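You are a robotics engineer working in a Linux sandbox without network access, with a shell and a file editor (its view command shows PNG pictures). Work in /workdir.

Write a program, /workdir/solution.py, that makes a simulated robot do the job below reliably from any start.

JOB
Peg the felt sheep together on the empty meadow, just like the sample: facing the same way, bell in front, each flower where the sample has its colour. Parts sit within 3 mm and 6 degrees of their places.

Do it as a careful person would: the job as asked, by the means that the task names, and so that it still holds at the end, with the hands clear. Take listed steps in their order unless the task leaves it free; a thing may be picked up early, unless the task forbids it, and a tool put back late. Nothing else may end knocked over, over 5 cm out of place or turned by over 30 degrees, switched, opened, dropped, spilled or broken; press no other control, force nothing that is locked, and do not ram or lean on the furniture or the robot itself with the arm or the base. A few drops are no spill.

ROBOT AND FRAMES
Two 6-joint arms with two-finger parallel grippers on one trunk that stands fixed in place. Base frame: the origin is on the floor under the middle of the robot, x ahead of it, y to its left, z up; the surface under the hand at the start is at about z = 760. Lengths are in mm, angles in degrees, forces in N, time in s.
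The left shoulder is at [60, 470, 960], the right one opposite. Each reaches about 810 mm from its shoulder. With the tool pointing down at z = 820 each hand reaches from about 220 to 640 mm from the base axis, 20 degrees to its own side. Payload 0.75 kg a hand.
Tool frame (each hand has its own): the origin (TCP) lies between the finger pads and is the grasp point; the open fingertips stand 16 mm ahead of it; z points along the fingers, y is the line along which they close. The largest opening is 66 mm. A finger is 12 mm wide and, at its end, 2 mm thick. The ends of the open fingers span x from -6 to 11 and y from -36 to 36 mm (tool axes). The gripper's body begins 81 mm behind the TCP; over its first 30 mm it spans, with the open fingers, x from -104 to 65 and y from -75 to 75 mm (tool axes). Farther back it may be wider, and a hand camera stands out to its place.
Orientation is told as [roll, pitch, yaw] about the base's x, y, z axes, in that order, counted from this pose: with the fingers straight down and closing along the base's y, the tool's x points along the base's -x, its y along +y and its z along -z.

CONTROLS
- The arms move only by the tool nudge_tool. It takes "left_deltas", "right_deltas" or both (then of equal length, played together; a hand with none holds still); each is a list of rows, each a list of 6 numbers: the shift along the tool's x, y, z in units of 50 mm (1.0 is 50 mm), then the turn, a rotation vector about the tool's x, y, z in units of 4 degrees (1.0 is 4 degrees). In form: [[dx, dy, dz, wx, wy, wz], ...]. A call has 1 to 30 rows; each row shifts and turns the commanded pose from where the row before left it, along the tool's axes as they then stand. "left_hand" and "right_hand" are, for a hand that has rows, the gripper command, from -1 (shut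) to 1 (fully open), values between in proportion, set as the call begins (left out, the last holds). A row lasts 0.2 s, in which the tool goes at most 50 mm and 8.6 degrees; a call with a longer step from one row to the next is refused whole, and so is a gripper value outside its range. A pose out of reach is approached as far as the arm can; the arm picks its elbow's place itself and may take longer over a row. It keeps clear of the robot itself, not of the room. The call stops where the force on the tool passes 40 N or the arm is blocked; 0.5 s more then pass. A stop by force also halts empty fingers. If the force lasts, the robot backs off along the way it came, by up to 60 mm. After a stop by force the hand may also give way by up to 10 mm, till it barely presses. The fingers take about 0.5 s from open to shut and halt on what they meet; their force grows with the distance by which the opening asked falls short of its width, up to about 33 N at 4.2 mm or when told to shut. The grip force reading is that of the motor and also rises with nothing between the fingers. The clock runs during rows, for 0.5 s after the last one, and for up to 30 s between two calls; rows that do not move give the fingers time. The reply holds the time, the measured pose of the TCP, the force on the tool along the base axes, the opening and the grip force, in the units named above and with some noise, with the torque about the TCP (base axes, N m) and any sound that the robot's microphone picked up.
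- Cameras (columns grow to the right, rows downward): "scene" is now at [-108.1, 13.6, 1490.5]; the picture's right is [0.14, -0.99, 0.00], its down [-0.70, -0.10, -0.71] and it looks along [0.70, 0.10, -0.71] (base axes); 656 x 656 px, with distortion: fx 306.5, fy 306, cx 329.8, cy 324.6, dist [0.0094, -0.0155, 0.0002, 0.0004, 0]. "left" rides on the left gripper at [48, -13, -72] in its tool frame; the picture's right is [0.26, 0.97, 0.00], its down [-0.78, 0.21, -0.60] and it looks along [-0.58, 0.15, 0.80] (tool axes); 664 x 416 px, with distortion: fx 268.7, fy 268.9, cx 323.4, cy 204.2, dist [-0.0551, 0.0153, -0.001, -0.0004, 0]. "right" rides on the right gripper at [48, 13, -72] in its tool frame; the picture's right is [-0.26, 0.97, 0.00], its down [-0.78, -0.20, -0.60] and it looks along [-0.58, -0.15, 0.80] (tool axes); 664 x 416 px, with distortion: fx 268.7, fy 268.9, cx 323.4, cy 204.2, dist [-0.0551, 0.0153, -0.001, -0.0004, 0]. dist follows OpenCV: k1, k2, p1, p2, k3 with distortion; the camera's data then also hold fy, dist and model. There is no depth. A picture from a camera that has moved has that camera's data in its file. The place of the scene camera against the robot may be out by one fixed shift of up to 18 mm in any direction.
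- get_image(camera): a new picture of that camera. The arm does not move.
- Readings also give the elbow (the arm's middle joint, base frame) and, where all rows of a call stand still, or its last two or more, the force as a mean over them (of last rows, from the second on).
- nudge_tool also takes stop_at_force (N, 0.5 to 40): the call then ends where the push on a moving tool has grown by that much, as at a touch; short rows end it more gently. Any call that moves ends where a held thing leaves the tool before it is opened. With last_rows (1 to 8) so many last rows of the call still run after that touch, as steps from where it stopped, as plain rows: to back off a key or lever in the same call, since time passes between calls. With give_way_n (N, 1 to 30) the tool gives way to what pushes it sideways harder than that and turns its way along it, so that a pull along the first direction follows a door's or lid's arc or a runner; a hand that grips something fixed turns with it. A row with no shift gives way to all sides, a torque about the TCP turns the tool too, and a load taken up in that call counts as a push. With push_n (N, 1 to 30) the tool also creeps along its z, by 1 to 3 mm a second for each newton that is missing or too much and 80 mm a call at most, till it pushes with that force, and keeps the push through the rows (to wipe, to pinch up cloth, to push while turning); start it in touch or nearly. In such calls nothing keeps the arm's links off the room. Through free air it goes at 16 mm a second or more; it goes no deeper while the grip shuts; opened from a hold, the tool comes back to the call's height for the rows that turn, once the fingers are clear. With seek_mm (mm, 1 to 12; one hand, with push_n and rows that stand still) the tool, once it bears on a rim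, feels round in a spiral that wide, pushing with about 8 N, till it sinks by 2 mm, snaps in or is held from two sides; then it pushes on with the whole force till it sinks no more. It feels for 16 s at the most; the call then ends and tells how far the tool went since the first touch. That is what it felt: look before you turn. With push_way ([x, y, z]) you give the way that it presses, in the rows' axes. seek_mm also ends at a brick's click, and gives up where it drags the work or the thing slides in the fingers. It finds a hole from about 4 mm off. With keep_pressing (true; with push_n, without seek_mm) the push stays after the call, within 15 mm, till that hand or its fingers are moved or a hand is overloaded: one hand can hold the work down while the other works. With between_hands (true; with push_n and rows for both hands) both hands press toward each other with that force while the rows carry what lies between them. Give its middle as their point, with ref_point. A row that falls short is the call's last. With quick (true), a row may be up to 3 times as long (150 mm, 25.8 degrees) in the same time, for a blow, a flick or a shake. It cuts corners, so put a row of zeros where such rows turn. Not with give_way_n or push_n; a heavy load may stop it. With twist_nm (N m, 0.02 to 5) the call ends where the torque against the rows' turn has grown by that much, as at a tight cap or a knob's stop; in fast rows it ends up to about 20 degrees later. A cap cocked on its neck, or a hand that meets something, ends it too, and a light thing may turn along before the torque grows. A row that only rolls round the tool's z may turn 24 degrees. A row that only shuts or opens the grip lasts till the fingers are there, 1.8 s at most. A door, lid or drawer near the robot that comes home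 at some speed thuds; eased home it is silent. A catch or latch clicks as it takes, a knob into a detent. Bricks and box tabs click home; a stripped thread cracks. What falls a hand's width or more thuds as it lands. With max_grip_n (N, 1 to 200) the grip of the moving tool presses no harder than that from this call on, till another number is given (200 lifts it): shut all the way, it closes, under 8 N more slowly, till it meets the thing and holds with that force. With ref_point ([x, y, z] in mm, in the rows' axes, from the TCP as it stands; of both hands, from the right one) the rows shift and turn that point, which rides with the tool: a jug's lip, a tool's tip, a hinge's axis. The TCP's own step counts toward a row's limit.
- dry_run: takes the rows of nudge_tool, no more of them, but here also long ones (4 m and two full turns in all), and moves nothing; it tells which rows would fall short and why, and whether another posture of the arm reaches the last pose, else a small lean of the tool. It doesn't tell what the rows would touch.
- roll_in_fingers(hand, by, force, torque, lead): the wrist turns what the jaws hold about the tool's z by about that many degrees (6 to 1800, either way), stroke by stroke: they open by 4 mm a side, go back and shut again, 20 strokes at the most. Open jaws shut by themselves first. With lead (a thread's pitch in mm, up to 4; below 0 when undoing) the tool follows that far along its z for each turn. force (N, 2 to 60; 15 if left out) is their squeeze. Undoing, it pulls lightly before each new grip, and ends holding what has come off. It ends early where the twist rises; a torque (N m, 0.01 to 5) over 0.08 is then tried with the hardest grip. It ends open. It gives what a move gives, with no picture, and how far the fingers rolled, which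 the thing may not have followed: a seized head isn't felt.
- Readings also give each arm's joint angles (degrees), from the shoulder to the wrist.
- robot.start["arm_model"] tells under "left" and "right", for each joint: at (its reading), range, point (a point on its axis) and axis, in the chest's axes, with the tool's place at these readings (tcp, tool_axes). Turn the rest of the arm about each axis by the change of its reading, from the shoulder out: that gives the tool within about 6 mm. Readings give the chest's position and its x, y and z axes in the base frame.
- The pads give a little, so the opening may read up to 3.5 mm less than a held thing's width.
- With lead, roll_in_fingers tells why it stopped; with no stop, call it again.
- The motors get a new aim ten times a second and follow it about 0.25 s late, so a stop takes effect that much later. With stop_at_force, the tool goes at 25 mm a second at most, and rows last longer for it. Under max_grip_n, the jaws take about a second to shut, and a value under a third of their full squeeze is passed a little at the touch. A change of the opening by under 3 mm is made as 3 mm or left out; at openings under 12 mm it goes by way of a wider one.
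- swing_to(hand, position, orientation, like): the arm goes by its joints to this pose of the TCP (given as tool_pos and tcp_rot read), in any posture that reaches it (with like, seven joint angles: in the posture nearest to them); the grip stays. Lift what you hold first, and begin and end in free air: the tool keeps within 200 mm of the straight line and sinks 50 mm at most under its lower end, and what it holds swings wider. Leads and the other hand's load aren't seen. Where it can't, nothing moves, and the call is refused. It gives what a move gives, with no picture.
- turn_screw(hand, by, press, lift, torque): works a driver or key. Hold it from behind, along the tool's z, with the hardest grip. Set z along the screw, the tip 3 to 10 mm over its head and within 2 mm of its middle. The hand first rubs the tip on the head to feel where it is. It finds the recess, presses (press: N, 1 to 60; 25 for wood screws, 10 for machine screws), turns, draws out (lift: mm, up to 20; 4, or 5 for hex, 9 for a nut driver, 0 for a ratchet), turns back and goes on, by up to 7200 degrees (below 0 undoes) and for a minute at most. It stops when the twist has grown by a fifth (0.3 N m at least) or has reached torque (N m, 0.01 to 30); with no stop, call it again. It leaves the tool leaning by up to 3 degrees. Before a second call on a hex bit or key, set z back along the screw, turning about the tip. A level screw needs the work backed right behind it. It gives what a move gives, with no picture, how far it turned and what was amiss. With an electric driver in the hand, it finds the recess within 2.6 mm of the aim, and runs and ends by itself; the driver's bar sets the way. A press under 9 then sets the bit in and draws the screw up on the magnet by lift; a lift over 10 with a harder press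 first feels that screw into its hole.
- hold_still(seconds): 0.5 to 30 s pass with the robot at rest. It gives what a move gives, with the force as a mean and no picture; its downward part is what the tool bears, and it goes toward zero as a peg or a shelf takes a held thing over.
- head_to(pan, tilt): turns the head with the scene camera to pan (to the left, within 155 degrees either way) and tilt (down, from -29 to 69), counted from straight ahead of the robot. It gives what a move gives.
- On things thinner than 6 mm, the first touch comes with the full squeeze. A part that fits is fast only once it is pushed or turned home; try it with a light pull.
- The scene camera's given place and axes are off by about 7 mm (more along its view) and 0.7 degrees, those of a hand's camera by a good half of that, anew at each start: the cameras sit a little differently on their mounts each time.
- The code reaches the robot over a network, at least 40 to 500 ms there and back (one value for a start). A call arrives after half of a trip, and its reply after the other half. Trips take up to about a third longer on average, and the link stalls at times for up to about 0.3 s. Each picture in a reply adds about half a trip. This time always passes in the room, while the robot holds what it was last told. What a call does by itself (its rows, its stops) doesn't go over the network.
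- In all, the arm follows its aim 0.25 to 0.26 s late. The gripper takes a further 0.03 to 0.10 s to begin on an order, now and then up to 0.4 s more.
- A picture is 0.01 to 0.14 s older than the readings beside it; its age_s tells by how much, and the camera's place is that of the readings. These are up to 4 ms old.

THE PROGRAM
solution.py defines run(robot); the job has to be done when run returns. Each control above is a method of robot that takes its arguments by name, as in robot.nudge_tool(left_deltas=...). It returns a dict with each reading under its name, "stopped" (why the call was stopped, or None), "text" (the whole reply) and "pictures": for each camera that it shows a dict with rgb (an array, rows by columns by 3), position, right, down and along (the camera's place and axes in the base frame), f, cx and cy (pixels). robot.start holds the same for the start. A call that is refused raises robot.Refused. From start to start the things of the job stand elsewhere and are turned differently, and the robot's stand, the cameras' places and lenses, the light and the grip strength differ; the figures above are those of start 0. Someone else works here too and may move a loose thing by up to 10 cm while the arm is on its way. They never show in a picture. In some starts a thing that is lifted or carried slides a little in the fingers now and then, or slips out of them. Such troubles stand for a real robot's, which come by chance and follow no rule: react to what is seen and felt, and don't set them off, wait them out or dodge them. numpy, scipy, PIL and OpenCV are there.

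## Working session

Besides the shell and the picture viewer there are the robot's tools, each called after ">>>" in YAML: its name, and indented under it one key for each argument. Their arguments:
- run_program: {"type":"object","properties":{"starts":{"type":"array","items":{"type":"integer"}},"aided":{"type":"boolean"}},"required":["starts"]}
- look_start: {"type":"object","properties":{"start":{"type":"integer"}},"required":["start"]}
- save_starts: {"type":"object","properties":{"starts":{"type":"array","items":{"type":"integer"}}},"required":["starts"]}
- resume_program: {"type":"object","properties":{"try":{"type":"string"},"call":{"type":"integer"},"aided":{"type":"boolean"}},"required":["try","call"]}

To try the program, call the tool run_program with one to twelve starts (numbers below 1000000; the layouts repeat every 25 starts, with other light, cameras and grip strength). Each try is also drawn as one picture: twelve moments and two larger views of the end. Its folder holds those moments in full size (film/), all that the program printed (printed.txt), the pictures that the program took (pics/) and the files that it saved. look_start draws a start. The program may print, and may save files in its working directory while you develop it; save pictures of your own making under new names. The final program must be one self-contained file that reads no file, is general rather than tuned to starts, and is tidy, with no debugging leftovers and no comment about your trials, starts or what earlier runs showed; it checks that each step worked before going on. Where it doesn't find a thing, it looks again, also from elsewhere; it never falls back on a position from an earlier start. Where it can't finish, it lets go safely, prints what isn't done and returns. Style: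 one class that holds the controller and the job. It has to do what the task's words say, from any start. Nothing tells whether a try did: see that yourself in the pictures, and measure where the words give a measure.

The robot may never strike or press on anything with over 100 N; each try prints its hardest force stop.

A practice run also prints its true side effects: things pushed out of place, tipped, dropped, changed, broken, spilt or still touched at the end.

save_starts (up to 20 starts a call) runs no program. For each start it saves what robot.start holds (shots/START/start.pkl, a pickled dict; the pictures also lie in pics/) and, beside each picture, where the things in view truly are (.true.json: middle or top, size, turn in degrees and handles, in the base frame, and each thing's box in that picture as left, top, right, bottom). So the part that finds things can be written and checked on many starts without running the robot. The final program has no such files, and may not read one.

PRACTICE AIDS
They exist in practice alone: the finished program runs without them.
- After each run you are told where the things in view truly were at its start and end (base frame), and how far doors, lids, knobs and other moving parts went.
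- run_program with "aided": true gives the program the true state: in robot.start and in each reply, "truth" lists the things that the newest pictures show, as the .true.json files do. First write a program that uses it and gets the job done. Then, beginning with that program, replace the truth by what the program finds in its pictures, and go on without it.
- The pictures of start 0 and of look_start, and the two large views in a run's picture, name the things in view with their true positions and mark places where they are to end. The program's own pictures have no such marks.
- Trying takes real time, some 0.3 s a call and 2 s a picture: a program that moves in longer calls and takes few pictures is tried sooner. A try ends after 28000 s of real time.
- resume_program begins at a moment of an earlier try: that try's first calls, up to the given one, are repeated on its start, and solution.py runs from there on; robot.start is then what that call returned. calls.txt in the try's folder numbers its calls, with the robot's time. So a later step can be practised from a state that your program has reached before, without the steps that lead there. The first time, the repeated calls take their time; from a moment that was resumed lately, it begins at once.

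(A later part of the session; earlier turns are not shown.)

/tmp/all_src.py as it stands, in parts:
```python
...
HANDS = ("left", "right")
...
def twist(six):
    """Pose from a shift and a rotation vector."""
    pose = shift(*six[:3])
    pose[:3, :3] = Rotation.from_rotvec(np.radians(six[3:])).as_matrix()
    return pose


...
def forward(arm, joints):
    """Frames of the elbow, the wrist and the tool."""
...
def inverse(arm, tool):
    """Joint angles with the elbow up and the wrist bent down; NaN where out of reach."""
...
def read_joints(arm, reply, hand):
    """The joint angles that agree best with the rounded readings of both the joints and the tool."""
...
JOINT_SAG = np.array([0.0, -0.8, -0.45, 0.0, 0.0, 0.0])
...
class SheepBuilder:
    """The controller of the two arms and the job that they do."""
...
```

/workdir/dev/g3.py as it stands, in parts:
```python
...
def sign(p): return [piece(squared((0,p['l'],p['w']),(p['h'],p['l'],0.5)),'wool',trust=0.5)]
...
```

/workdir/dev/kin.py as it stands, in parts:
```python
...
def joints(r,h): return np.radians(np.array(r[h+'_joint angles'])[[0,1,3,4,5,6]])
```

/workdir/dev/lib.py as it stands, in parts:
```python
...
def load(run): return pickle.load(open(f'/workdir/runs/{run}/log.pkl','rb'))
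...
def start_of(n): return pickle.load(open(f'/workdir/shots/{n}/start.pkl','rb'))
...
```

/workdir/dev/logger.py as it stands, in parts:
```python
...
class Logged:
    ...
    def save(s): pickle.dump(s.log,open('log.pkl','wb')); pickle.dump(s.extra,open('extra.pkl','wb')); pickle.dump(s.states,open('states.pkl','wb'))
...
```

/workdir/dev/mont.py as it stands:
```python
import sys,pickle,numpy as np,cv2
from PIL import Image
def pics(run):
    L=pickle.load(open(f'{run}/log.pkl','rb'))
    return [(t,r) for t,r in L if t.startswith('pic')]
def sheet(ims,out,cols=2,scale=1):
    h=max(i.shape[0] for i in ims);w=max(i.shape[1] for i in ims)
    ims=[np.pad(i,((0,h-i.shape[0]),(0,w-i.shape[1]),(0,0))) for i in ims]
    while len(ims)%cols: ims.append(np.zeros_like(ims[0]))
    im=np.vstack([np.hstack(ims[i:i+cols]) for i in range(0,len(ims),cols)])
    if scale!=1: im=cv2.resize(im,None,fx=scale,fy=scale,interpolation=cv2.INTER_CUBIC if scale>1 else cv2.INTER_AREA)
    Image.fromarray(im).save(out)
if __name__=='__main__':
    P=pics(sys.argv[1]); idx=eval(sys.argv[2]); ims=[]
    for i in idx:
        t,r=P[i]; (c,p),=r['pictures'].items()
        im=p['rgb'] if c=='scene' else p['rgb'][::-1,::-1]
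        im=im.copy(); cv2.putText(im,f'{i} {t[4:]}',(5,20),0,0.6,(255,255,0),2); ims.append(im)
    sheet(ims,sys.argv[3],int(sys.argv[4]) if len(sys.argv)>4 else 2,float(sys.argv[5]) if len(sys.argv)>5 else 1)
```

View /workdir/v_a.png

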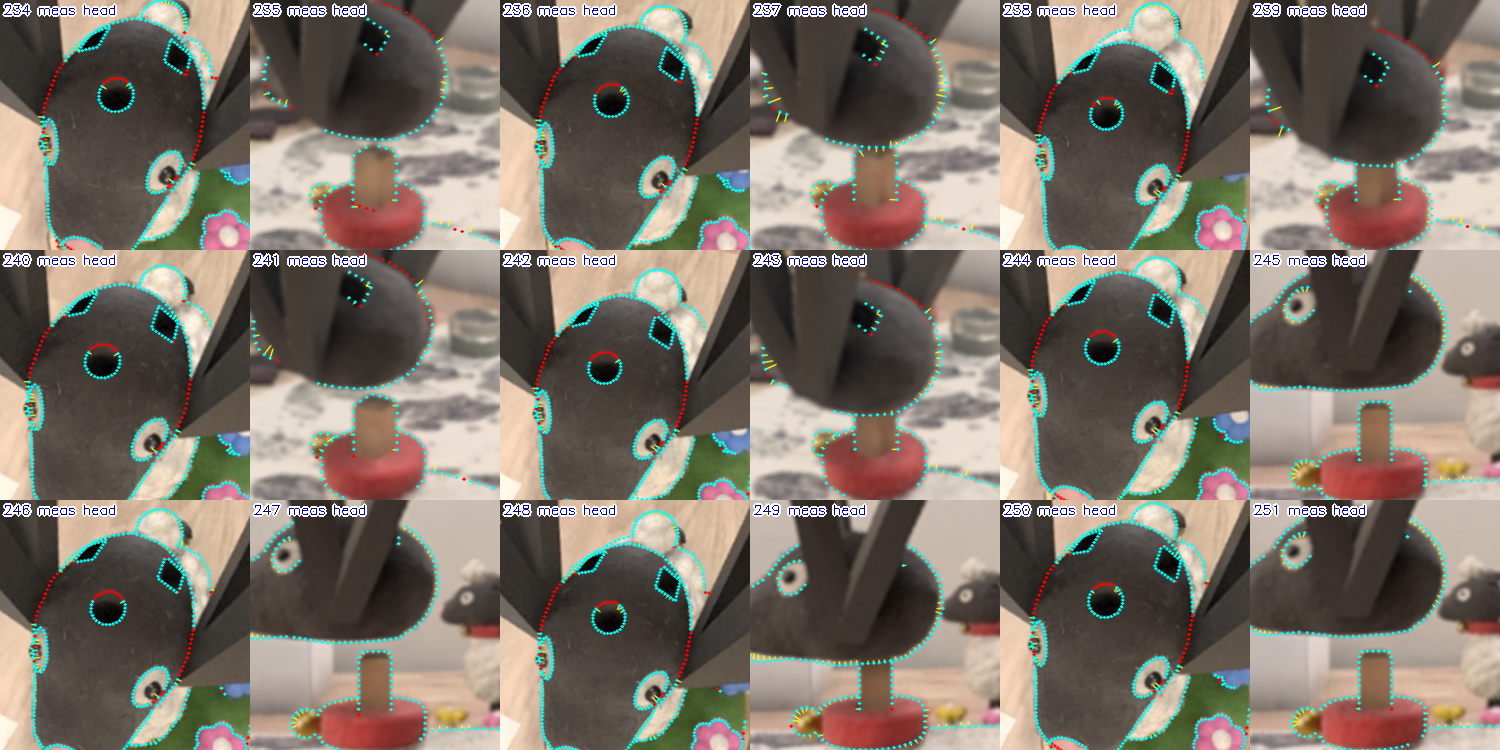

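```bash
cd /workdir && export OMP_NUM_THREADS=1; cat > dev/fr.py <<'EOF'
exec(open('dev/lib.py').read())
import glob
# one record per call: commanded joints per row, joints before, joints after
D={}
for run in sorted(glob.glob('runs/023*')):
    run=run.split('/')[-1]
    try: L=load(run)
    except Exception: continue
    n=int(run.split('start')[1]);st=start_of(n);b=SheepBuilder(Record(start=st))
    for k,(t,r) in enumerate(L):
        if t!='nudge_tool': continue
        for h in HANDS:
            if h+'_deltas' not in r['args']: continue
            arm=b.arms[h];q0=arm.joints.copy();P=[arm.aim]
            for row in r['args'][h+'_deltas']: P.append(P[-1]@twist(np.array(row)*[50,50,50,4,4,4]))
            arm.aim=P[-1];q1=read_joints(arm,r,h);arm.joints=q1
            stop=bool(r['stopped']) or 'out of reach' in r['text']
            if stop: arm.aim=forward(arm,q1+JOINT_SAG)[2]
            D.setdefault((n,h),[]).append(dict(k=k+1,c=inverse(arm,np.array(P)),q0=q0,q1=q1,stop=stop,w=r[h+'_gripper_width'],z=r[h+'_tool_pos'][2],F=r[h+'_force'],grip=h+'_hand' in r['args']))
pickle.dump(D,open('/tmp/fr.pkl','wb'));print({k:len(v) for k,v in D.items()})
EOF
python3 dev/fr.py; cat > dev/fr2.py <<'EOF'
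exec(open('dev/lib.py').read())
D=pickle.load(open('/tmp/fr.pkl','rb'))
# leads seen in calls that end with hold + recentre
rows=[]
for (n,h),C in D.items():
    for d in C:
        c=d['c']
        if d['stop'] or d['grip'] or len(c)<6: continue
        hold=None
        for i in (-2,-3,-4):
            if np.abs(c[i]-c[i-1]).max()<1e-3 and np.abs(c[i]-c[i-2]).max()<1e-3: hold=c[i];break
        if hold is None: continue
        s=np.sign(np.round(hold-c[-1],2))
        rows.append((n,h=='left',d['k'],d['w'],d['z'],*d['q0'],*d['q1'],*(hold-d['q1']),*s))
R=np.array(rows);np.save('/tmp/fr.npy',R);print(R.shape)
q0,q,lead,s=R[:,5:11],R[:,11:17],R[:,17:23],R[:,23:29]
for j in range(6):
    print('joint',j)
    out=[]
    for n in sorted(set(R[:,0])):
        for h in (1,0):
            m=(R[:,0]==n)&(R[:,1]==h)&(s[:,j]!=0)&(np.abs(q-q0)[:,j]>0.15)&(R[:,3]>60)
            if m.sum()<25: continue
            r=np.radians(q[m]);X=np.c_[np.ones(m.sum()),s[m,j],np.sin(r[:,1]),np.sin(r[:,1]+r[:,2]),np.sin(r[:,1]+r[:,2]+r[:,4]*np.cos(r[:,3])),s[m,j]*(np.sin(r[:,1])-.6)]
            y=lead[m,j];w=np.ones(len(y))
            for _ in range(6):
                a=np.linalg.lstsq(X*w[:,None],y*w,rcond=None)[0];e=y-X@a;w=1/np.sqrt(1+(e/.1)**2)
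            if j in (1,2) or len(out)<5: out.append(f"{int(n)}{'RL'[h]} {a.round(2)} e{np.median(np.abs(e)):.2f}/{np.percentile(np.abs(e),90):.2f}")
    print('\n'.join(out[:12]))
EOF
python3 dev/fr2.py
```

```text
{(11, 'left'): 253, (11, 'right'): 195, (12, 'left'): 146, (12, 'right'): 328, (14, 'left'): 393, (14, 'right'): 317, (18, 'left'): 332, (18, 'right'): 167, (2, 'left'): 61, (2, 'right'): 85, (20, 'left'): 163, (20, 'right'): 379, (21, 'left'): 18, (21, 'right'): 13, (22, 'left'): 228, (22, 'right'): 385, (4, 'left'): 290, (4, 'right'): 227, (5, 'left'): 18, (5, 'right'): 54, (6, 'left'): 275, (6, 'right'): 317, (9, 'left'): 334, (9, 'right'): 247}
(3354, 29)
joint 0
2L [-1.32  0.3  -0.07  1.26  0.32 -0.23] e0.03/0.09
2R [ 1.46  0.24  0.12 -1.42 -0.63  0.28] e0.04/0.13
4L [-0.48  0.26  0.18  0.32 -0.08 -0.02] e0.05/0.17
4R [ 0.01  0.2  -0.36  0.05  0.09 -0.15] e0.06/0.18
6L [-0.28  0.22  0.15  0.15 -0.1   0.2 ] e0.07/0.20
joint 1
2L [ 8.69  0.76 -2.82 -8.63 -0.71 -1.54] e0.12/0.54
2R [ 0.65  0.65 -0.4  -1.58 -0.93  0.56] e0.05/0.28
4L [ 2.62  0.66 -1.01 -3.57 -0.76  0.32] e0.10/0.42
4R [-2.63  1.11 -1.49  1.37  1.13  0.23] e0.18/0.54
6L [-2.66  0.93 -1.29  2.71 -0.21 -0.6 ] e0.14/0.54
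6R [-1.83  0.99 -0.64  0.56  0.2   0.7 ] e0.11/0.45
9L [-0.39  0.61 -0.49 -0.19 -0.77  0.03] e0.15/0.63
9R [-1.94  0.65 -0.57  1.65 -0.33  0.27] e0.19/0.61
11L [-0.33  0.81 -0.63 -0.8   0.48  0.75] e0.09/0.40
11R [-2.52  0.88 -1.46  2.35  0.11 -0.51] e0.07/0.34
12L [-1.68  0.7   0.05  1.31 -1.44  0.41] e0.24/0.85
12R [-1.43  0.86 -1.04  0.62  0.97 -0.02] e0.21/0.51
joint 2
2L [-16.85  -0.11   1.93  15.84   1.63  -1.92] e0.09/0.69
2R [-5.29  0.19 -0.61  4.66  1.93  0.2 ] e0.08/0.38
4L [-3.53  0.6   5.08  0.31 -0.01 -4.29] e0.24/0.92
4R [-0.25  0.31  0.03 -0.13  0.01 -0.2 ] e0.15/1.17
6L [-1.63  0.49  1.45 -0.18  0.33 -1.72] e0.24/0.84
6R [ 0.34  0.38 -0.28 -0.45 -0.02  0.12] e0.15/1.06
9L [ 1.9   0.47 -0.6  -2.53 -0.59  0.11] e0.24/1.20
9R [ 3.08  0.32 -0.39 -4.21 -0.12 -0.04] e0.25/0.93
11L [-0.12  0.4  -0.67  0.12 -0.64  0.62] e0.10/0.59
11R [ 1.15  0.43  0.83 -2.7  -0.21 -1.19] e0.23/0.54
12L [ 5.19  0.43  0.16 -6.66  0.79 -0.68] e0.38/1.31
12R [ 2.55  0.14  0.27 -3.16 -1.07 -1.21] e0.20/0.61
joint 3
2L [ 7.32  0.37 -0.26 -6.76 -1.58 -0.05] e0.06/0.25
2R [-1.74 -0.08 -1.45  2.41 -0.6  -1.35] e0.04/0.20
4L [-1.6   0.19  0.08  1.53  0.62  0.17] e0.11/0.42
4R [-0.38  0.22  0.11  0.33  0.36  0.22] e0.13/0.46
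6L [ 2.35  0.27  0.   -2.42  0.05  0.13] e0.12/0.42
joint 4
2L [ 7.09  1.07 -3.98 -6.7   3.56 -1.73] e0.11/0.46
2R [-5.68 -0.26 -0.15  5.78  0.09 -0.41] e0.08/0.21
4L [ 0.37 -0.21 -0.4   0.21 -1.37 -0.44] e0.20/0.49
4R [-0.05  0.03 -0.47  0.04  0.11 -0.19] e0.13/0.51
6L [-0.37  0.07 -0.07  0.43 -0.24  0.07] e0.14/0.56
joint 5
2L [-0.32  0.49 -0.21  0.27  0.86  0.46] e0.12/0.28
2R [-7.32  0.21 -0.21  7.4   0.88  0.23] e0.10/0.26
4L [-0.37  0.18  0.16  0.47 -0.57 -0.03] e0.17/0.46
4R [ 0.77  0.27 -0.34 -0.27 -0.26  0.21] e0.14/0.33
6L [-1.6   0.28 -0.05  1.9  -0.29 -0.04] e0.14/0.45
```

```bash
cd /workdir; wc src/*.py; cat src/a_geom.py src/b_shapes.py
```

```text
   165    801   6357 src/a_geom.py
   412   2905  21682 src/b_shapes.py
   389   2524  20301 src/c_vision.py
   271   1754  14839 src/e_motion.py
   251   1579  14205 src/f_survey.py
   137    975   8667 src/g_plan.py
   325   1903  17621 src/h_job.py
  1950  12441 103672 total
"""Peg the felt sheep together on the empty meadow, like the sample.

Lengths are in mm, angles in degrees, poses are 4 x 4 matrices in the base frame.
"""
import contextlib
import functools
import itertools
from types import SimpleNamespace as Record

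import cv2
import numpy as np
from scipy import ndimage
from scipy.optimize import least_squares
from scipy.spatial import ConvexHull, KDTree
from scipy.spatial.transform import Rotation

TABLE = 760.0
HANDS = ("left", "right")
OTHER = {"left": "right", "right": "left"}
FULL_OPEN = 66.0


# ---------------------------------------------------------------- geometry

def shift(x=0.0, y=0.0, z=0.0):
    pose = np.eye(4)
    pose[:3, 3] = x, y, z
    return pose


def turn(axis, angle):
    """Rotation about one axis; an array of angles gives an array of poses."""
    angle = np.radians(angle)
    i, j = {"x": (1, 2), "y": (2, 0), "z": (0, 1)}[axis]
    pose = np.zeros(np.shape(angle) + (4, 4)) + np.eye(4)
    pose[..., i, i] = pose[..., j, j] = np.cos(angle)
    pose[..., j, i] = np.sin(angle)
    pose[..., i, j] = -np.sin(angle)
    return pose


def twist(six):
    """Pose from a shift and a rotation vector."""
    pose = shift(*six[:3])
    pose[:3, :3] = Rotation.from_rotvec(np.radians(six[3:])).as_matrix()
    return pose


def untwist(pose):
    return np.r_[pose[:3, 3], np.degrees(Rotation.from_matrix(pose[:3, :3]).as_rotvec())]


def inv(pose):
    return np.linalg.inv(pose)


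def carry(pose, points):
    """Points (n x 3) moved by one pose, or by each of an array of poses."""
    return np.asarray(points, float) @ np.swapaxes(pose[..., :3, :3], -1, -2) + (
        pose[..., None, :3, 3] if pose.ndim > 2 else pose[:3, 3])


def norm(vectors):
    return np.linalg.norm(vectors, axis=-1)


def wrap(angle):
    return (angle + 180.0) % 360.0 - 180.0


def heading(vector):
    return np.degrees(np.arctan2(vector[1], vector[0]))


def angle_between(a, b):
    return np.degrees(np.arccos(np.clip(np.sum(a * b, -1) / norm(a) / norm(b), -1, 1)))


def difference(pose, reference):
    """Shift and rotation, in base axes, that lead from the reference to the pose."""
    return np.r_[pose[:3, 3] - reference[:3, 3], untwist(pose @ inv(reference))[3:]]


def blend(a, b, share):
    step = difference(b, a) * share
    return shift(*(a[:3, 3] + step[:3])) @ twist(np.r_[0, 0, 0, step[3:]]) @ shift(*-a[:3, 3]) @ a


def align(model, seen):
    """The level pose that lays the model's points best on those seen, and how far each is then off."""
    model, seen = (np.asarray(points, float)[:, :2] @ [1, 1j] for points in (model, seen))
    spin = np.exp(1j * np.angle(np.vdot(model - model.mean(), seen - seen.mean())))
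    origin = seen.mean() - spin * model.mean()
    return shift(origin.real, origin.imag, TABLE) @ turn("z", np.angle(spin, True)), np.abs(origin + spin * model - seen)


def pointing(azimuth, lean, spin=0.0):
    """Tool orientation: the fingers lean from straight down toward the azimuth."""
    return turn("z", azimuth) @ turn("y", -np.asarray(lean)) @ turn("z", spin) @ turn("y", 180.0)


# ---------------------------------------------------------------- arm kinematics

def arm_geometry(start, hand):
    """Link lengths and joint ranges of a six-joint arm with a spherical wrist."""
    model = start["arm_model"][hand]
    points = np.array(model["point"]) + start["chest position"]
    shoulder, elbow, wrist = points[1], points[3], points[5]
    bend = angle_between(elbow - shoulder, wrist - elbow) - model["at"][3]
    return Record(
        shoulder=shoulder, upper=norm(elbow - shoulder), fore=norm(wrist - elbow), crank=-bend,
        tool=norm(np.array(model["tcp"]) + start["chest position"] - wrist),
        sense=np.sign(model["axis"][0][2]), range=np.array(model["range"])[[0, 1, 3, 4, 5, 6]])


def forward(arm, joints):
    """Frames of the elbow, the wrist and the tool."""
    q = np.moveaxis(np.asarray(joints, float), -1, 0)
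    elbow = (shift(*arm.shoulder) @ turn("z", arm.sense * q[0]) @ turn("y", q[1] + arm.crank)
             @ shift(z=arm.upper))
    wrist = elbow @ turn("y", q[2] - arm.crank) @ shift(z=arm.fore)
    tool = (wrist @ turn("z", arm.sense * q[3]) @ turn("y", q[4]) @ turn("z", arm.sense * q[5])
            @ shift(z=arm.tool))
    return elbow, wrist, tool


def inverse(arm, tool):
    """Joint angles with the elbow up and the wrist bent down; NaN where out of reach."""
    reach = tool[..., :3, 3] - arm.tool * tool[..., :3, 2] - arm.shoulder
    azimuth = np.degrees(np.arctan2(reach[..., 1], reach[..., 0]))
    with np.errstate(invalid="ignore"):
        bend = np.arccos((norm(reach) ** 2 - arm.upper ** 2 - arm.fore ** 2) / (2 * arm.upper * arm.fore))
    upper = np.degrees(np.arctan2(norm(reach[..., :2]), reach[..., 2])
                       - np.arctan2(arm.fore * np.sin(bend), arm.upper + arm.fore * np.cos(bend)))
    bend = np.degrees(bend)
    rest = turn("y", -upper - bend) @ turn("z", -azimuth) @ tool
    return np.stack([
        arm.sense * azimuth, upper - arm.crank, bend + arm.crank,
        arm.sense * np.degrees(np.arctan2(rest[..., 1, 2], rest[..., 0, 2])),
        np.degrees(np.arccos(np.clip(rest[..., 2, 2], -1, 1))),
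        arm.sense * np.degrees(np.arctan2(rest[..., 2, 1], -rest[..., 2, 0]))], -1)


def senses(path):
    """For each step of a path, the way in which each joint turns or has last turned."""
    ways = [np.zeros(6)]
    for step in np.diff(path, axis=0):
        ways.append(np.where(np.abs(step) > 0.004, np.sign(step), ways[-1]))
    return np.array(ways[1:])


def read_pose(reply, hand):
    roll, pitch, yaw = reply[hand + "_tcp_rot"]
    return (shift(*reply[hand + "_tool_pos"]) @ turn("z", yaw) @ turn("y", pitch) @ turn("x", roll)
            @ turn("y", 180.0))


def read_joints(arm, reply, hand):
    """The joint angles that agree best with the rounded readings of both the joints and the tool."""
    joints = np.delete(reply[hand + "_joint angles"], 2)
    here, *moved = forward(arm, joints + np.r_[np.zeros((1, 6)), 0.01 * np.eye(6)])[2]
    weights = np.array([1, 1, 1, 0.7, 0.7, 0.7])
    rows = np.array([difference(pose, here) * weights / 0.01 for pose in moved]).T
    return joints + np.linalg.solve(rows.T @ rows + 2 * np.eye(6),
                                    rows.T @ (difference(read_pose(reply, hand), here) * weights))

# ---------------------------------------------------------------- shapes
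# A shape is a list of convex pieces. A piece with a facing is a mark or a hole's mouth on another.

class Thing(Record):
    """A record that is equal to itself alone."""
    __eq__, __ne__, __hash__ = object.__eq__, object.__ne__, object.__hash__


def piece(points, stuff, facing=None, on=0, trust=1.0, like=None):
    points = np.array(points, float)
    centre = (points.min(0) + points.max(0)) / 2
    solid = facing is None
    return Record(points=points, stuff=stuff, like=like or stuff, on=on, trust=trust, solid=solid, cloud=None,
                  facing=None if solid else np.array(facing, float), centre=centre,
                  radius=norm(points - centre).max(),
                  planes=np.unique(ConvexHull(points).equations.round(4), axis=0) if solid else None)


def ring(a, b=None, z=0.0, x=0.0, y=0.0, count=20):
    angle = np.linspace(0, 2 * np.pi, count, endpoint=False)
    grow = 2 / (1 + np.cos(np.pi / count))
    return np.c_[x + grow * a * np.cos(angle), y + grow * (b or a) * np.sin(angle), np.full(count, z)]


def turned(*profile, x=0.0, y=0.0):
    """Points of a round body from (height, radius) pairs."""
    return np.concatenate([ring(radius, z=z, x=x, y=y) for z, radius in profile])


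def squared(*profile, x=0.0, y=0.0):
    """Points of a four-sided body from (height, half length, half width) triples."""
    return np.array([(x + i * a, y + j * b, z) for z, a, b in profile for i in (-1, 1) for j in (-1, 1)])


def ovoid(radii, centre=(0, 0, 0), power=2.0, count=140):
    k = np.arange(count) + 0.5
    z = 1 - 2 * k / count
    ways = np.c_[np.sqrt(1 - z * z) * np.cos(2.39996 * k), np.sqrt(1 - z * z) * np.sin(2.39996 * k), z]
    ways /= np.sum(np.abs(ways) ** power, 1)[:, None] ** (1 / power)
    return ways * (1 + 1.7 / count) * radii + centre


def place(shape, pose, doubt=(3, 3, 3, 3, 3, 3), floor=-np.inf):
    """A shape at a pose that may be out by the doubt, in the axes of its pivot; what lies below the floor is hidden."""
    return Thing(shape=shape, pose=pose, doubt=np.array(doubt, float), pivot=shift(*shape[0].centre), floor=floor)


def squashed(shape, middle, axis, factor):
    """A shape pressed flatter along an axis."""
    return [piece(old.points + np.outer((old.points - middle) @ axis, axis) * (factor - 1),
                  old.stuff, old.facing, old.on, old.trust, old.like) for old in shape]


def cloud(thing):
    """Points spread over a thing's surface, in the base frame."""
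    solids = [piece for piece in thing.shape if piece.solid]
    for piece in solids:
        if piece.cloud is None:
            gap = np.clip(piece.radius / 12, 3, 9)
            patches = []
            for corners in piece.points[ConvexHull(piece.points).simplices]:
                steps = int(norm(corners - np.roll(corners, 1, 0)).max() / gap * 1.5) + 1
                i, j = np.triu_indices(steps + 1)
                patches.append(np.c_[i, j - i, steps - j] @ corners / steps)
            points = np.concatenate(patches)
            piece.cloud = points[np.unique(np.round(points / gap), axis=0, return_index=True)[1]]
    return carry(thing.pose, np.concatenate([piece.cloud for piece in solids]))


def clearance(shape, pose, points, enough=40.0):
    """Least distance between a shape at this pose and the points; below zero where they overlap."""
    local = carry(inv(pose), points)
    least = enough
    for piece in shape:
        if piece.solid:
            near = local[np.sum((local - piece.centre) ** 2, 1) < (piece.radius + max(least, 0)) ** 2]
            if len(near):
                least = min(least, (near @ piece.planes[:, :3].T + piece.planes[:, 3]).max(1).min())
    return least


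def lowest(shape, poses):
    return (poses[..., 2, :3] @ np.concatenate([piece.points for piece in shape]).T).min(-1) + poses[..., 2, 3]


@functools.lru_cache(None)
def gripper(opening):
    """The gripper about the point between its fingers; the first four pieces are the fingers."""
    tip = [(x, y, FINGERTIP) for x in (-5, 5) for y in (0, 1.7)]
    middle = [(-16.3, 3, -16), (13.8, 3, -16), (-14, 15.5, -16), (11.4, 15.3, -16)]
    root = [(x, y, z) for x, z in ((-33, -52), (-27, -82), (33, -45), (27, -82)) for y in (5, 29)]
    fingers = [piece((np.array(points) + [0, opening / 2, 0]) * [1, side, 1], stuff, like="finger")
               for side in (1, -1) for points, stuff in ((tip + middle, "finger"), (middle + root, None))]
    return fingers + GRIPPER_BODY


FINGERTIP = 16.0
GRIPPER_BODY = [piece(points, None, like="finger") for points in (
    squared((-81, 33, 76), (-112, 40, 76), x=-3),
    squared((-112, 30, 28), (-220, 34, 34), x=-3),
    squared((-62, 14, 24), (-98, 20, 24), x=48),
    squared((-106, 12, 24), (-125, 38, 24), (-162, 38, 24), x=-70) + np.repeat([[-25, 0, 0], [0, 0, 0]], [4, 8], 0))]
FOREARM = [piece(turned((-330, 42), (30, 42)), None, like="finger")]
UP, DOWN = (0, 0, 1), (0, 0, -1)
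LEG_HOLES = [(8 + i * 19, 14 + j * 11) for i in (-1, 1) for j in (-1, 1)]
FLOWER_HOLES = [(-54, -12), (-24, -35), (14, -38), (48, -25)]
MEADOW_TOP = 20.0
MEADOW = [
    piece(np.r_[ring(68.6, 51, z=MEADOW_TOP, count=40), ring(70.1, 52.5, z=17.9, count=40)], "grass", trust=0.2),
    piece(np.r_[ring(75, 57, count=30), ring(75, 57, z=16, count=30)], None, like="bark")
] + [piece(ring(radius, z=MEADOW_TOP, x=x, y=y), "not grass", UP)
     for holes, radius in ((LEG_HOLES, 6.0), (FLOWER_HOLES, 3.45)) for x, y in holes]


def mark(stuff, centre, azimuth, rise, points, on=0, trust=1.0):
    """A flat mark on a piece, looking toward this azimuth and this high above the level."""
    frame = shift(*centre) @ turn("z", azimuth) @ turn("y", 90 - rise)
    return piece(carry(frame, points), stuff, frame[:3, 2], on, trust)


def on_skull(points):
    """These points, lifted or lowered onto the top of the head."""
    inside = 1 - np.sum(((points[:, :2] - SKULL_CENTRE[:2]) / SKULL_RADII[:2]) ** 2, 1)
    return np.c_[points[:, :2], SKULL_CENTRE[2] + SKULL_RADII[2] * np.sqrt(inside)]


def flower(colour):
    petal = ovoid((4.2, 4.7, 4.2), (7.5, 0, 37.4), count=50)
    return [piece(turned((0, 2.4), (0.8, 2.9), (36, 2.9)), "stem")] + [
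        piece(carry(turn("z", angle), petal), colour, trust=0.4) for angle in range(0, 360, 60)
    ] + [piece(ovoid((5, 5, 4.5), (0, 0, 38.5), count=50), None, like=colour)]


NECK, TAIL = -27.6, 32.5
SKULL_CENTRE, SKULL_RADII = np.array([3.9, 0, 15.9]), np.array([24.3, 18.2, 19.1])
CROWN, EAR_SLOT = -2.0, (12.9, 9.6)
LEG = [piece(turned((0, 3.8), (2.6, 5.5), (53.4, 5.5), (56, 3.8)), "black")]
BODY, STANDING_BODY = ([
    piece(ovoid((44.1, 27.6, 22.2), (0, 0, 21.2), 3.9, 200), "wool", trust=0.15),
    piece(squared((46, 4.4, 4.4), (69.6, 4.4, 4.4), (70.5, 3.8, 3.8), x=NECK), "peg", trust=peg_trust),
    piece(turned((40, 14), (46, 14), x=NECK), None, like="wool"),
    mark("pit", (TAIL, 0, 42.5), 0, 78, ring(3.3, count=12))] for peg_trust in (0.25, 1.0))
COLLAR = [
    piece(turned((0, 14), (1, 15), (7.7, 15), (8.7, 14)), "red", trust=0.5),
    piece(ovoid((4, 4, 4), (-18.6, 0, 4.5), count=80), "gold"),
    piece(squared((8.7, 4.7, 4.7)), "pit", UP)]
HEAD = [
    piece(np.maximum(ovoid(SKULL_RADII, SKULL_CENTRE), [-99, -99, 0]), "black", trust=0.4),
    piece(np.r_[ovoid((5.5, 9.8, 10.3), (-21.7, 0, 10.2)), ovoid((12.4, 14.4, 12.9), (-8.7, 0, 13.9))],
          "black", trust=0.4),
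    piece(on_skull(ring(3.3, x=CROWN, count=12)), "pit", (-0.2, 0, 1)),
    mark("skin", (-26.9, 0, 13.8), 180, 20, ring(4.4, count=12), on=1)
] + [piece(on_skull(squared((0, 4.2, 2.5), x=EAR_SLOT[0], y=side * EAR_SLOT[1])), "pit", (0.1, 0.6 * side, 0.8))
     for side in (1, -1)
     ] + [mark("white", (-10.4, 12.1 * side, 23.2), 123 * side, 24, ring(4.6, count=12)) for side in (1, -1)]
EAR = [
    piece(carry(shift(0, 11.8, 14.3) @ turn("x", -3.3), ovoid((7.8, 14.6, 5.0), power=2.2)), "black", trust=0.6),
    piece(squared((0, 3.3, 1.4), (1.3, 3.9, 2.0), (14, 3.9, 2.0)), "black"),
    mark("skin", (0, 14.7, 18.3), 90, 86.7, ring(9.4, 4.1, count=16))]
TUFT = [
    piece(ovoid((9.7, 9.7, 9.2), (0, 0, 19.7)), "wool", trust=0.2),
    piece(turned((0, 2.4), (0.8, 2.9), (14, 2.9)), "peg")]
COLOURS = ("yellow", "pink", "blue", "orange")
SHAPES = dict(leg=LEG, body=BODY, collar=COLLAR, head=HEAD, ear=EAR, tuft=TUFT,
              **{colour: flower(colour) for colour in COLOURS})
SIGN = [piece(squared((0, 45, 18.3), (36, 45, 0.5)), "wool", trust=0.5)]
RACK_TOP, RACK_FLOOR = 14.0, 4.0
RACK_WIDE_HOLES = [(x, y) for x in (0, 38) for y in (-20, 20)]
RACK_FLOWER_HOLES = [(x, y) for x in (117, 159) for y in (-20, 20)]
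RACK_NARROW_HOLES = [(75, -20), (75, 20)] + RACK_FLOWER_HOLES
RACK = [piece(squared((0, 114, 40), (RACK_TOP, 114, 40), x=60), None, like="rack")] + [
    piece(ring(radius, z=RACK_TOP, x=x, y=y), "pit", UP)
    for holes, radius in ((RACK_WIDE_HOLES, 6.0), (RACK_NARROW_HOLES, 3.45)) for x, y in holes]
RACKED = ("leg",) + COLOURS
PEGGED = RACKED + ("tuft",)

# For each kind of part: the stuff, middle and radius of its main blob, the turn about its axis after which it looks
# the same (0: any), the force it is gripped with, and the pitch and roll in which it usually rests or may fall.
KINDS = dict(
    body=Record(stuff="wool", middle=(0, 0, 21), radius=28, period=360, squeeze=20,
                usual=[(0, 0)], fallen=[(0, 90), (0, -90), (90, 0), (-90, 0), (-155, 0)]),
    **{colour: Record(stuff=colour, middle=(0, 0, 37), radius=10, period=60, squeeze=6,
                      usual=[(0, 0)], fallen=[(0, 78), (180, 0)]) for colour in COLOURS},
    collar=Record(stuff="red", middle=(0, 0, 5), radius=14, period=360, squeeze=8, usual=[(0, 0)], fallen=[(0, 90)]),
    head=Record(stuff="black", middle=(0, 0, 15), radius=18, period=360, squeeze=15, usual=[(0, 0)],
                fallen=[(0, 90), (0, -90), (0, 180), (-20, 0), (0, 45), (0, -45), (0, 135), (0, -135)]),
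    leg=Record(stuff="black", middle=(0, 0, 32), radius=6, period=0, squeeze=20, usual=[(0, 0)], fallen=[(90, 0)]),
    ear=Record(stuff="black", middle=(0, 10, 13), radius=9, period=360, squeeze=8,
               usual=[(12.6, -28.4), (-12.6, -28.4)], fallen=[(73, 0), (-73, 0), (180, 0)]),
    tuft=Record(stuff="wool", middle=(0, 0, 19.7), radius=9, period=0, squeeze=6, usual=[(0, 0)], fallen=[(70, 0)]))


def resting(kind, tilts, spot, level, step=20):
    """Poses in which a part of this kind may rest on a level with its main blob over a spot."""
    info, poses = KINDS[kind], []
    for pitch, roll in tilts:
        period = info.period if (pitch, roll) in ((0, 0), (180, 0)) else 360
        for yaw in np.arange(0, max(period, 1), step):
            pose = turn("z", yaw) @ turn("x", roll) @ turn("y", pitch)
            poses.append(shift(*(spot[:2] - carry(pose, info.middle)[:2]), level - lowest(SHAPES[kind], pose)) @ pose)
    return poses


def merged(things, frame):
    """One shape, in this frame, made of several things; what lies below their floors is cut off."""
    shape = []
    for thing in things:
        first = len(shape)
        for old in thing.shape:
            points = carry(thing.pose, old.points)
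            if old.solid and points[:, 2].max() > thing.floor + 1:
                points[:, 2] = np.maximum(points[:, 2], thing.floor - 2)
            facing = None if old.solid else frame[:3, :3].T @ thing.pose[:3, :3] @ old.facing
            shape.append(piece(carry(inv(frame), points), old.stuff, facing, old.on + first, old.trust, old.like))
    return shape


def move_with(things, pose):
    """Let the first of these things go to this pose, and the others with it."""
    motion = pose @ inv(things[0].pose)
    for thing in things:
        thing.pose = motion @ thing.pose


def new_seat(kind, base, offset, depth, peck=3.5, tip=(0, 0, 0)):
    """A place for a part: its pose on a base, how deep it goes, how deep it is tried, and where its peg or hole is."""
    return Thing(kind=kind, base=base, offset=offset, depth=depth, peck=peck, tip=np.array(tip, float), part=None, tries=0)


def sheep_seats(ground, colours, facing):
    """The seats of all parts on the seat that holds the meadow, in stages; within a stage the order is free."""
    body = new_seat("body", ground, shift(*np.mean(LEG_HOLES, 0), 50.7) @ turn("z", facing), 12, 5)
    head = new_seat("head", body, shift(NECK - 10, 0, 54.5), 16, 4, (10, 0, 0))
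    return [[*(new_seat("leg", ground, shift(*hole, 6), 14) for hole in LEG_HOLES),
             *(new_seat(colour, ground, shift(*hole, 6), 14) for colour, hole in zip(colours, FLOWER_HOLES))],
            [body], [new_seat("tuft", body, shift(TAIL, 0, 32), 10.5)],
            [new_seat("collar", body, shift(NECK, 0, 45.5), 25, 5)], [head],
            [new_seat("ear", head, shift(EAR_SLOT[0], side * EAR_SLOT[1], 22.7) @ turn("z", 90 - 90 * side), 8)
             for side in (1, -1)],
            [new_seat("tuft", head, shift(CROWN, 0, 22), 12)]]


def seat_pose(seat):
    """Where a seat's part belongs, going by the nearest part below it that is there."""
    return (seat.base.part.pose if seat.base.part else seat_pose(seat.base)) @ seat.offset


def stand_in(seat):
    return place(SHAPES[seat.kind], seat_pose(seat))


def symmetries(kind):
    """The turns about its axis after which a part looks the same."""
    return turn("z", np.arange(0, 360, KINDS[kind].period or 15))


def mouth(seat, height=0.0):
    """The place where a part's peg or hole first meets its seat, or this high above it."""
    return carry(seat_pose(seat), seat.tip + [0, 0, seat.depth + height])


def seat_floor(seat):
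    """The height below which a seated part is hidden."""
    return seat_pose(seat)[2, 3] + seat.depth + 2 if seat.kind in PEGGED + ("ear",) else -np.inf


def seat_error(seat, pose):
    """How far, in mm and in degrees, a part at this pose is from its seat."""
    error = inv(seat_pose(seat)) @ pose
    keyed = KINDS[seat.kind].period == 360
    middle = np.array(KINDS[seat.kind].middle) * (0.5 if seat.kind in COLOURS else 1)
    return norm(carry(error, middle) - middle), norm(untwist(error)[3:]) if keyed else angle_between(error[:3, 2], UP)


def sits_well(seat, pose, leeway=1.0):
    """Whether a part at this pose is in its seat, as far as pictures tell; an ear has play in its slot."""
    distance, angle = seat_error(seat, pose)
    return distance < 3.5 * leeway and angle < (13 if seat.kind == "ear" else 9) * leeway


def grasp_set(kind):
    """Poses of the tool on a part, with their widths and costs.

    A contact is a point between the pads, the azimuths toward which the tool may lean, the width, a cost, and the
    places of the point on the pads: how far from their tips and how far below their middle."""
    every = range(0, 360, 15)
    contacts = {
        "leg": [((0, 0, 47), every, 11, 0, ((11, 0), (6, 0), (3.5, 0)))],
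        "flower": [((0, 0, 37.4), range(0, 360, 60), 22, 0, ((9, 0), (5, 0))),
                   ((0, 0, 37.4), range(30, 360, 60), 23.4, 0.5, ((9, 0), (5, 0)))],
        "body": [((x, 0, 24), (0, 180), 55, abs(x) / 30, ((14, 0),)) for x in (0, -10, 10)],
        "collar": [((0, 0, 4.4), [a for a in every if abs(a % 180 - 90) > 35], 30, 0, ((3, 0), (3, 3))),
                   ((0, 0, 4.4), (60, 120, 240, 300), 30, 1.0, ((3, 0), (3, 3))),
                   ((-3.8, 0, 4.4), (90, 270), 37.6, 1.5, ((3, 0), (3, 3)))],
        "head": [((4, 0, 17), (0, 180), 36, 0, ((11, 0), (6, 0))),
                 ((4, 0, 17), (12, -12, 168, 192), 36.5, 0.6, ((11, 0), (6, 0))),
                 ((0.5, 0, 13), (90, 270), 55, 1.0, ((8, 0),))],
        "ear": [((0, 9.5, 14.4), (90, 270), 15.6, 0, ((6, 0), (3.5, 0), (3, 2.5))),
                ((0, 10, 14.4), (75, 105, 255, 285), 16.5, 0.6, ((6, 0), (3.5, 0), (3, 2.5))),
                ((0, 11.8, 14.3), (0, 180, 10, -10, 170, 190), 29, 1.0, ((3, 0), (3, 2.5), (3, -2.5)))],
        "tuft": [((0, 0, 19.7), every, 19.4, 0, ((6.5, 0), (4, 0)))],
    }["flower" if kind in COLOURS else kind]
    rows = [(shift(*point) @ pointing(azimuth, lean) @ shift(-rise, 0, bite - FINGERTIP), point, width,
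             cost + 0.3 * pads.index((bite, rise)))
            for point, azimuths, width, cost, pads in contacts
            for azimuth, lean, (bite, rise) in itertools.product(azimuths, range(0, 180, 5), pads)]
    if kind == "ear":
        for (pitch, roll), azimuth, lean in itertools.product(KINDS[kind].usual, every, range(0, 70, 10)):
            level = turn("y", -pitch) @ turn("x", -roll) @ pointing(azimuth, lean)
            rows.append((shift(0, 11, 14) @ level @ shift(-2, 0, 4 - FINGERTIP), (0, 11, 14),
                         np.ptp(EAR[0].points @ level[:3, 1]), 2.0))
    rows += [(pose @ turn("z", 180), *rest) for pose, *rest in rows]
    return Record(**dict(zip(("pose", "point", "width", "cost"), map(np.array, zip(*rows)))))


GRASPS = {kind: grasp_set(kind) for kind in KINDS}


# ---------------------------------------------------------------- room for the gripper

CELL, MARGINS = 0.5, (0.5, 1.5, 3.0, 5.5, 10.0, 15.0)
HOP = 2.5


def relief(things):
    """Maps of how high these things stand, each grown by one of the margins."""
    solids = [(carry(thing.pose, piece.points)[:, :2], piece.planes @ inv(thing.pose))
              for thing in things for piece in thing.shape if piece.solid]
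    corners = np.concatenate([points for points, _ in solids])
    origin = corners.min(0) - 20
    heights = np.zeros(((corners.max(0) + 20 - origin) / CELL).astype(int), np.float32)
    for points, planes in solids:
        window = tuple(slice(int(span.min()), int(span.max()) + 1) for span in (points - origin).T / CELL)
        slope = np.where(np.abs(planes[:, 2]) < 1e-6, 1e-6, planes[:, 2])
        levels = -((origin + CELL * (np.stack(np.mgrid[window], -1) + 0.5)) @ planes[:, :2].T + planes[:, 3]) / slope
        top, bottom = levels[..., slope > 0].min(-1), levels[..., slope < 0].max(-1)
        heights[window] = np.maximum(heights[window], top * (top > bottom))
    maps = [heights]
    for step in np.diff(MARGINS, prepend=0):
        disc = cv2.getStructuringElement(cv2.MORPH_ELLIPSE, (round(2 * step / CELL) + 1,) * 2)
        maps.append(cv2.dilate(maps[-1], disc) + np.float32(step))
    return Record(origin=origin, maps=np.stack(maps[1:], -1))


def headroom(land, points):
    """For each margin, how far a set of points could sink before it comes that near to the things of a relief."""
    size, points = land.maps.shape, np.moveaxis(points, -2, 0).astype(np.float32)
    rows, columns = (np.clip(((points[..., k] - land.origin[k]) / CELL).astype(int), 0, size[k] - 1) for k in (0, 1))
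    return (points[..., 2:] - land.maps.reshape(-1, size[2]).take(rows * size[1] + columns, 0)).min(0)


def thinned(shape, gap):
    points = cloud(place(shape, np.eye(4)))
    return points[np.unique(np.round(points / gap), axis=0, return_index=True)[1]]


FINGER_POINTS = np.r_[np.linspace((-5, 0, FINGERTIP), (5, 0, FINGERTIP), 5),
                      np.linspace((-5, 1.7, FINGERTIP), (5, 1.7, FINGERTIP), 5),
                      [point for point in thinned(gripper(0)[:1], 3) if point[2] > 5],
                      [point for point in thinned(gripper(0)[:1], 6) if point[2] <= 5], thinned(gripper(0)[1:2], 14)]
BODY_POINTS = thinned(GRIPPER_BODY, 18)
OUTER_POINTS = np.concatenate([piece.points for piece in gripper(FULL_OPEN)])
BASE_EDGE, BASE_MARGIN = (150.0, 800.0), 42.0


def base_gap(poses):
    """How much farther the gripper is from the robot's base than the robot demands."""
    near = poses[..., 0, 3] < 380
    gap = np.full(near.shape, 99.0)
    gap[near] = norm(np.maximum(carry(poses[near], OUTER_POINTS)[..., ::2] - BASE_EDGE, 0)).min(-1) - BASE_MARGIN
    return gap


def finger_points(poses, openings):
    points = FINGER_POINTS + np.multiply.outer(openings, [[0, 0.5, 0]])
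    return carry(poses, np.concatenate([points, points * [1, -1, 1]], -2))


def withdrawn(poses, distance):
    """The tool raised by a distance, in the plane of its pads."""
    up = np.array(UP) - poses[..., :3, 1] * poses[..., 2:3, 1]
    moved = poses.copy()
    moved[..., :3, 3] += distance * up / norm(up)[..., None]
    return moved


def room_cost(land, poses, widths, play, spare=0.0):
    """What it costs that things are near the gripper as it holds these widths and opens by the play.

    It may stay higher by up to the spare; how much higher it has to stay is given too."""
    opened = np.minimum(widths + play, FULL_OPEN)
    points = np.concatenate([finger_points(poses, widths - 2), finger_points(poses, opened),
                             finger_points(withdrawn(poses, 14), opened)], -2)
    fingers, body = headroom(land, points)[..., :4], headroom(land, carry(poses, BODY_POINTS))[..., 3:]
    short = -np.minimum(np.minimum(fingers[..., 0], body[..., 0]), np.minimum(points[..., 2].min(-1) - TABLE - 0.4, 0))
    near = -np.concatenate([fingers[..., 1:], body[..., 1:]], -1) - short[..., None]
    cost = np.clip(near / np.diff(MARGINS), 0, 1) @ [0.8, 0.5, 0.2, 1.0, 0.4] + 2.5 * short / max(spare, 1)
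    return np.where(short <= spare, cost, np.inf), short


def hop_cost(seat):
    """What it costs to put a part down on its way; the more, the more often that has been done for this seat."""
    return HOP + max(seat.tries - 2, 0)


def best_way(part, costs, detours=None):
    """The hand and the grasp that cost least."""
    hand, k = np.unravel_index(np.argmin(costs), costs.shape)
    grasps = GRASPS[part.kind]
    return Record(part=part, hand=HANDS[hand], pose=grasps.pose[k], point=grasps.point[k], width=grasps.width[k],
                  cost=costs[hand, k], detours=detours)
```

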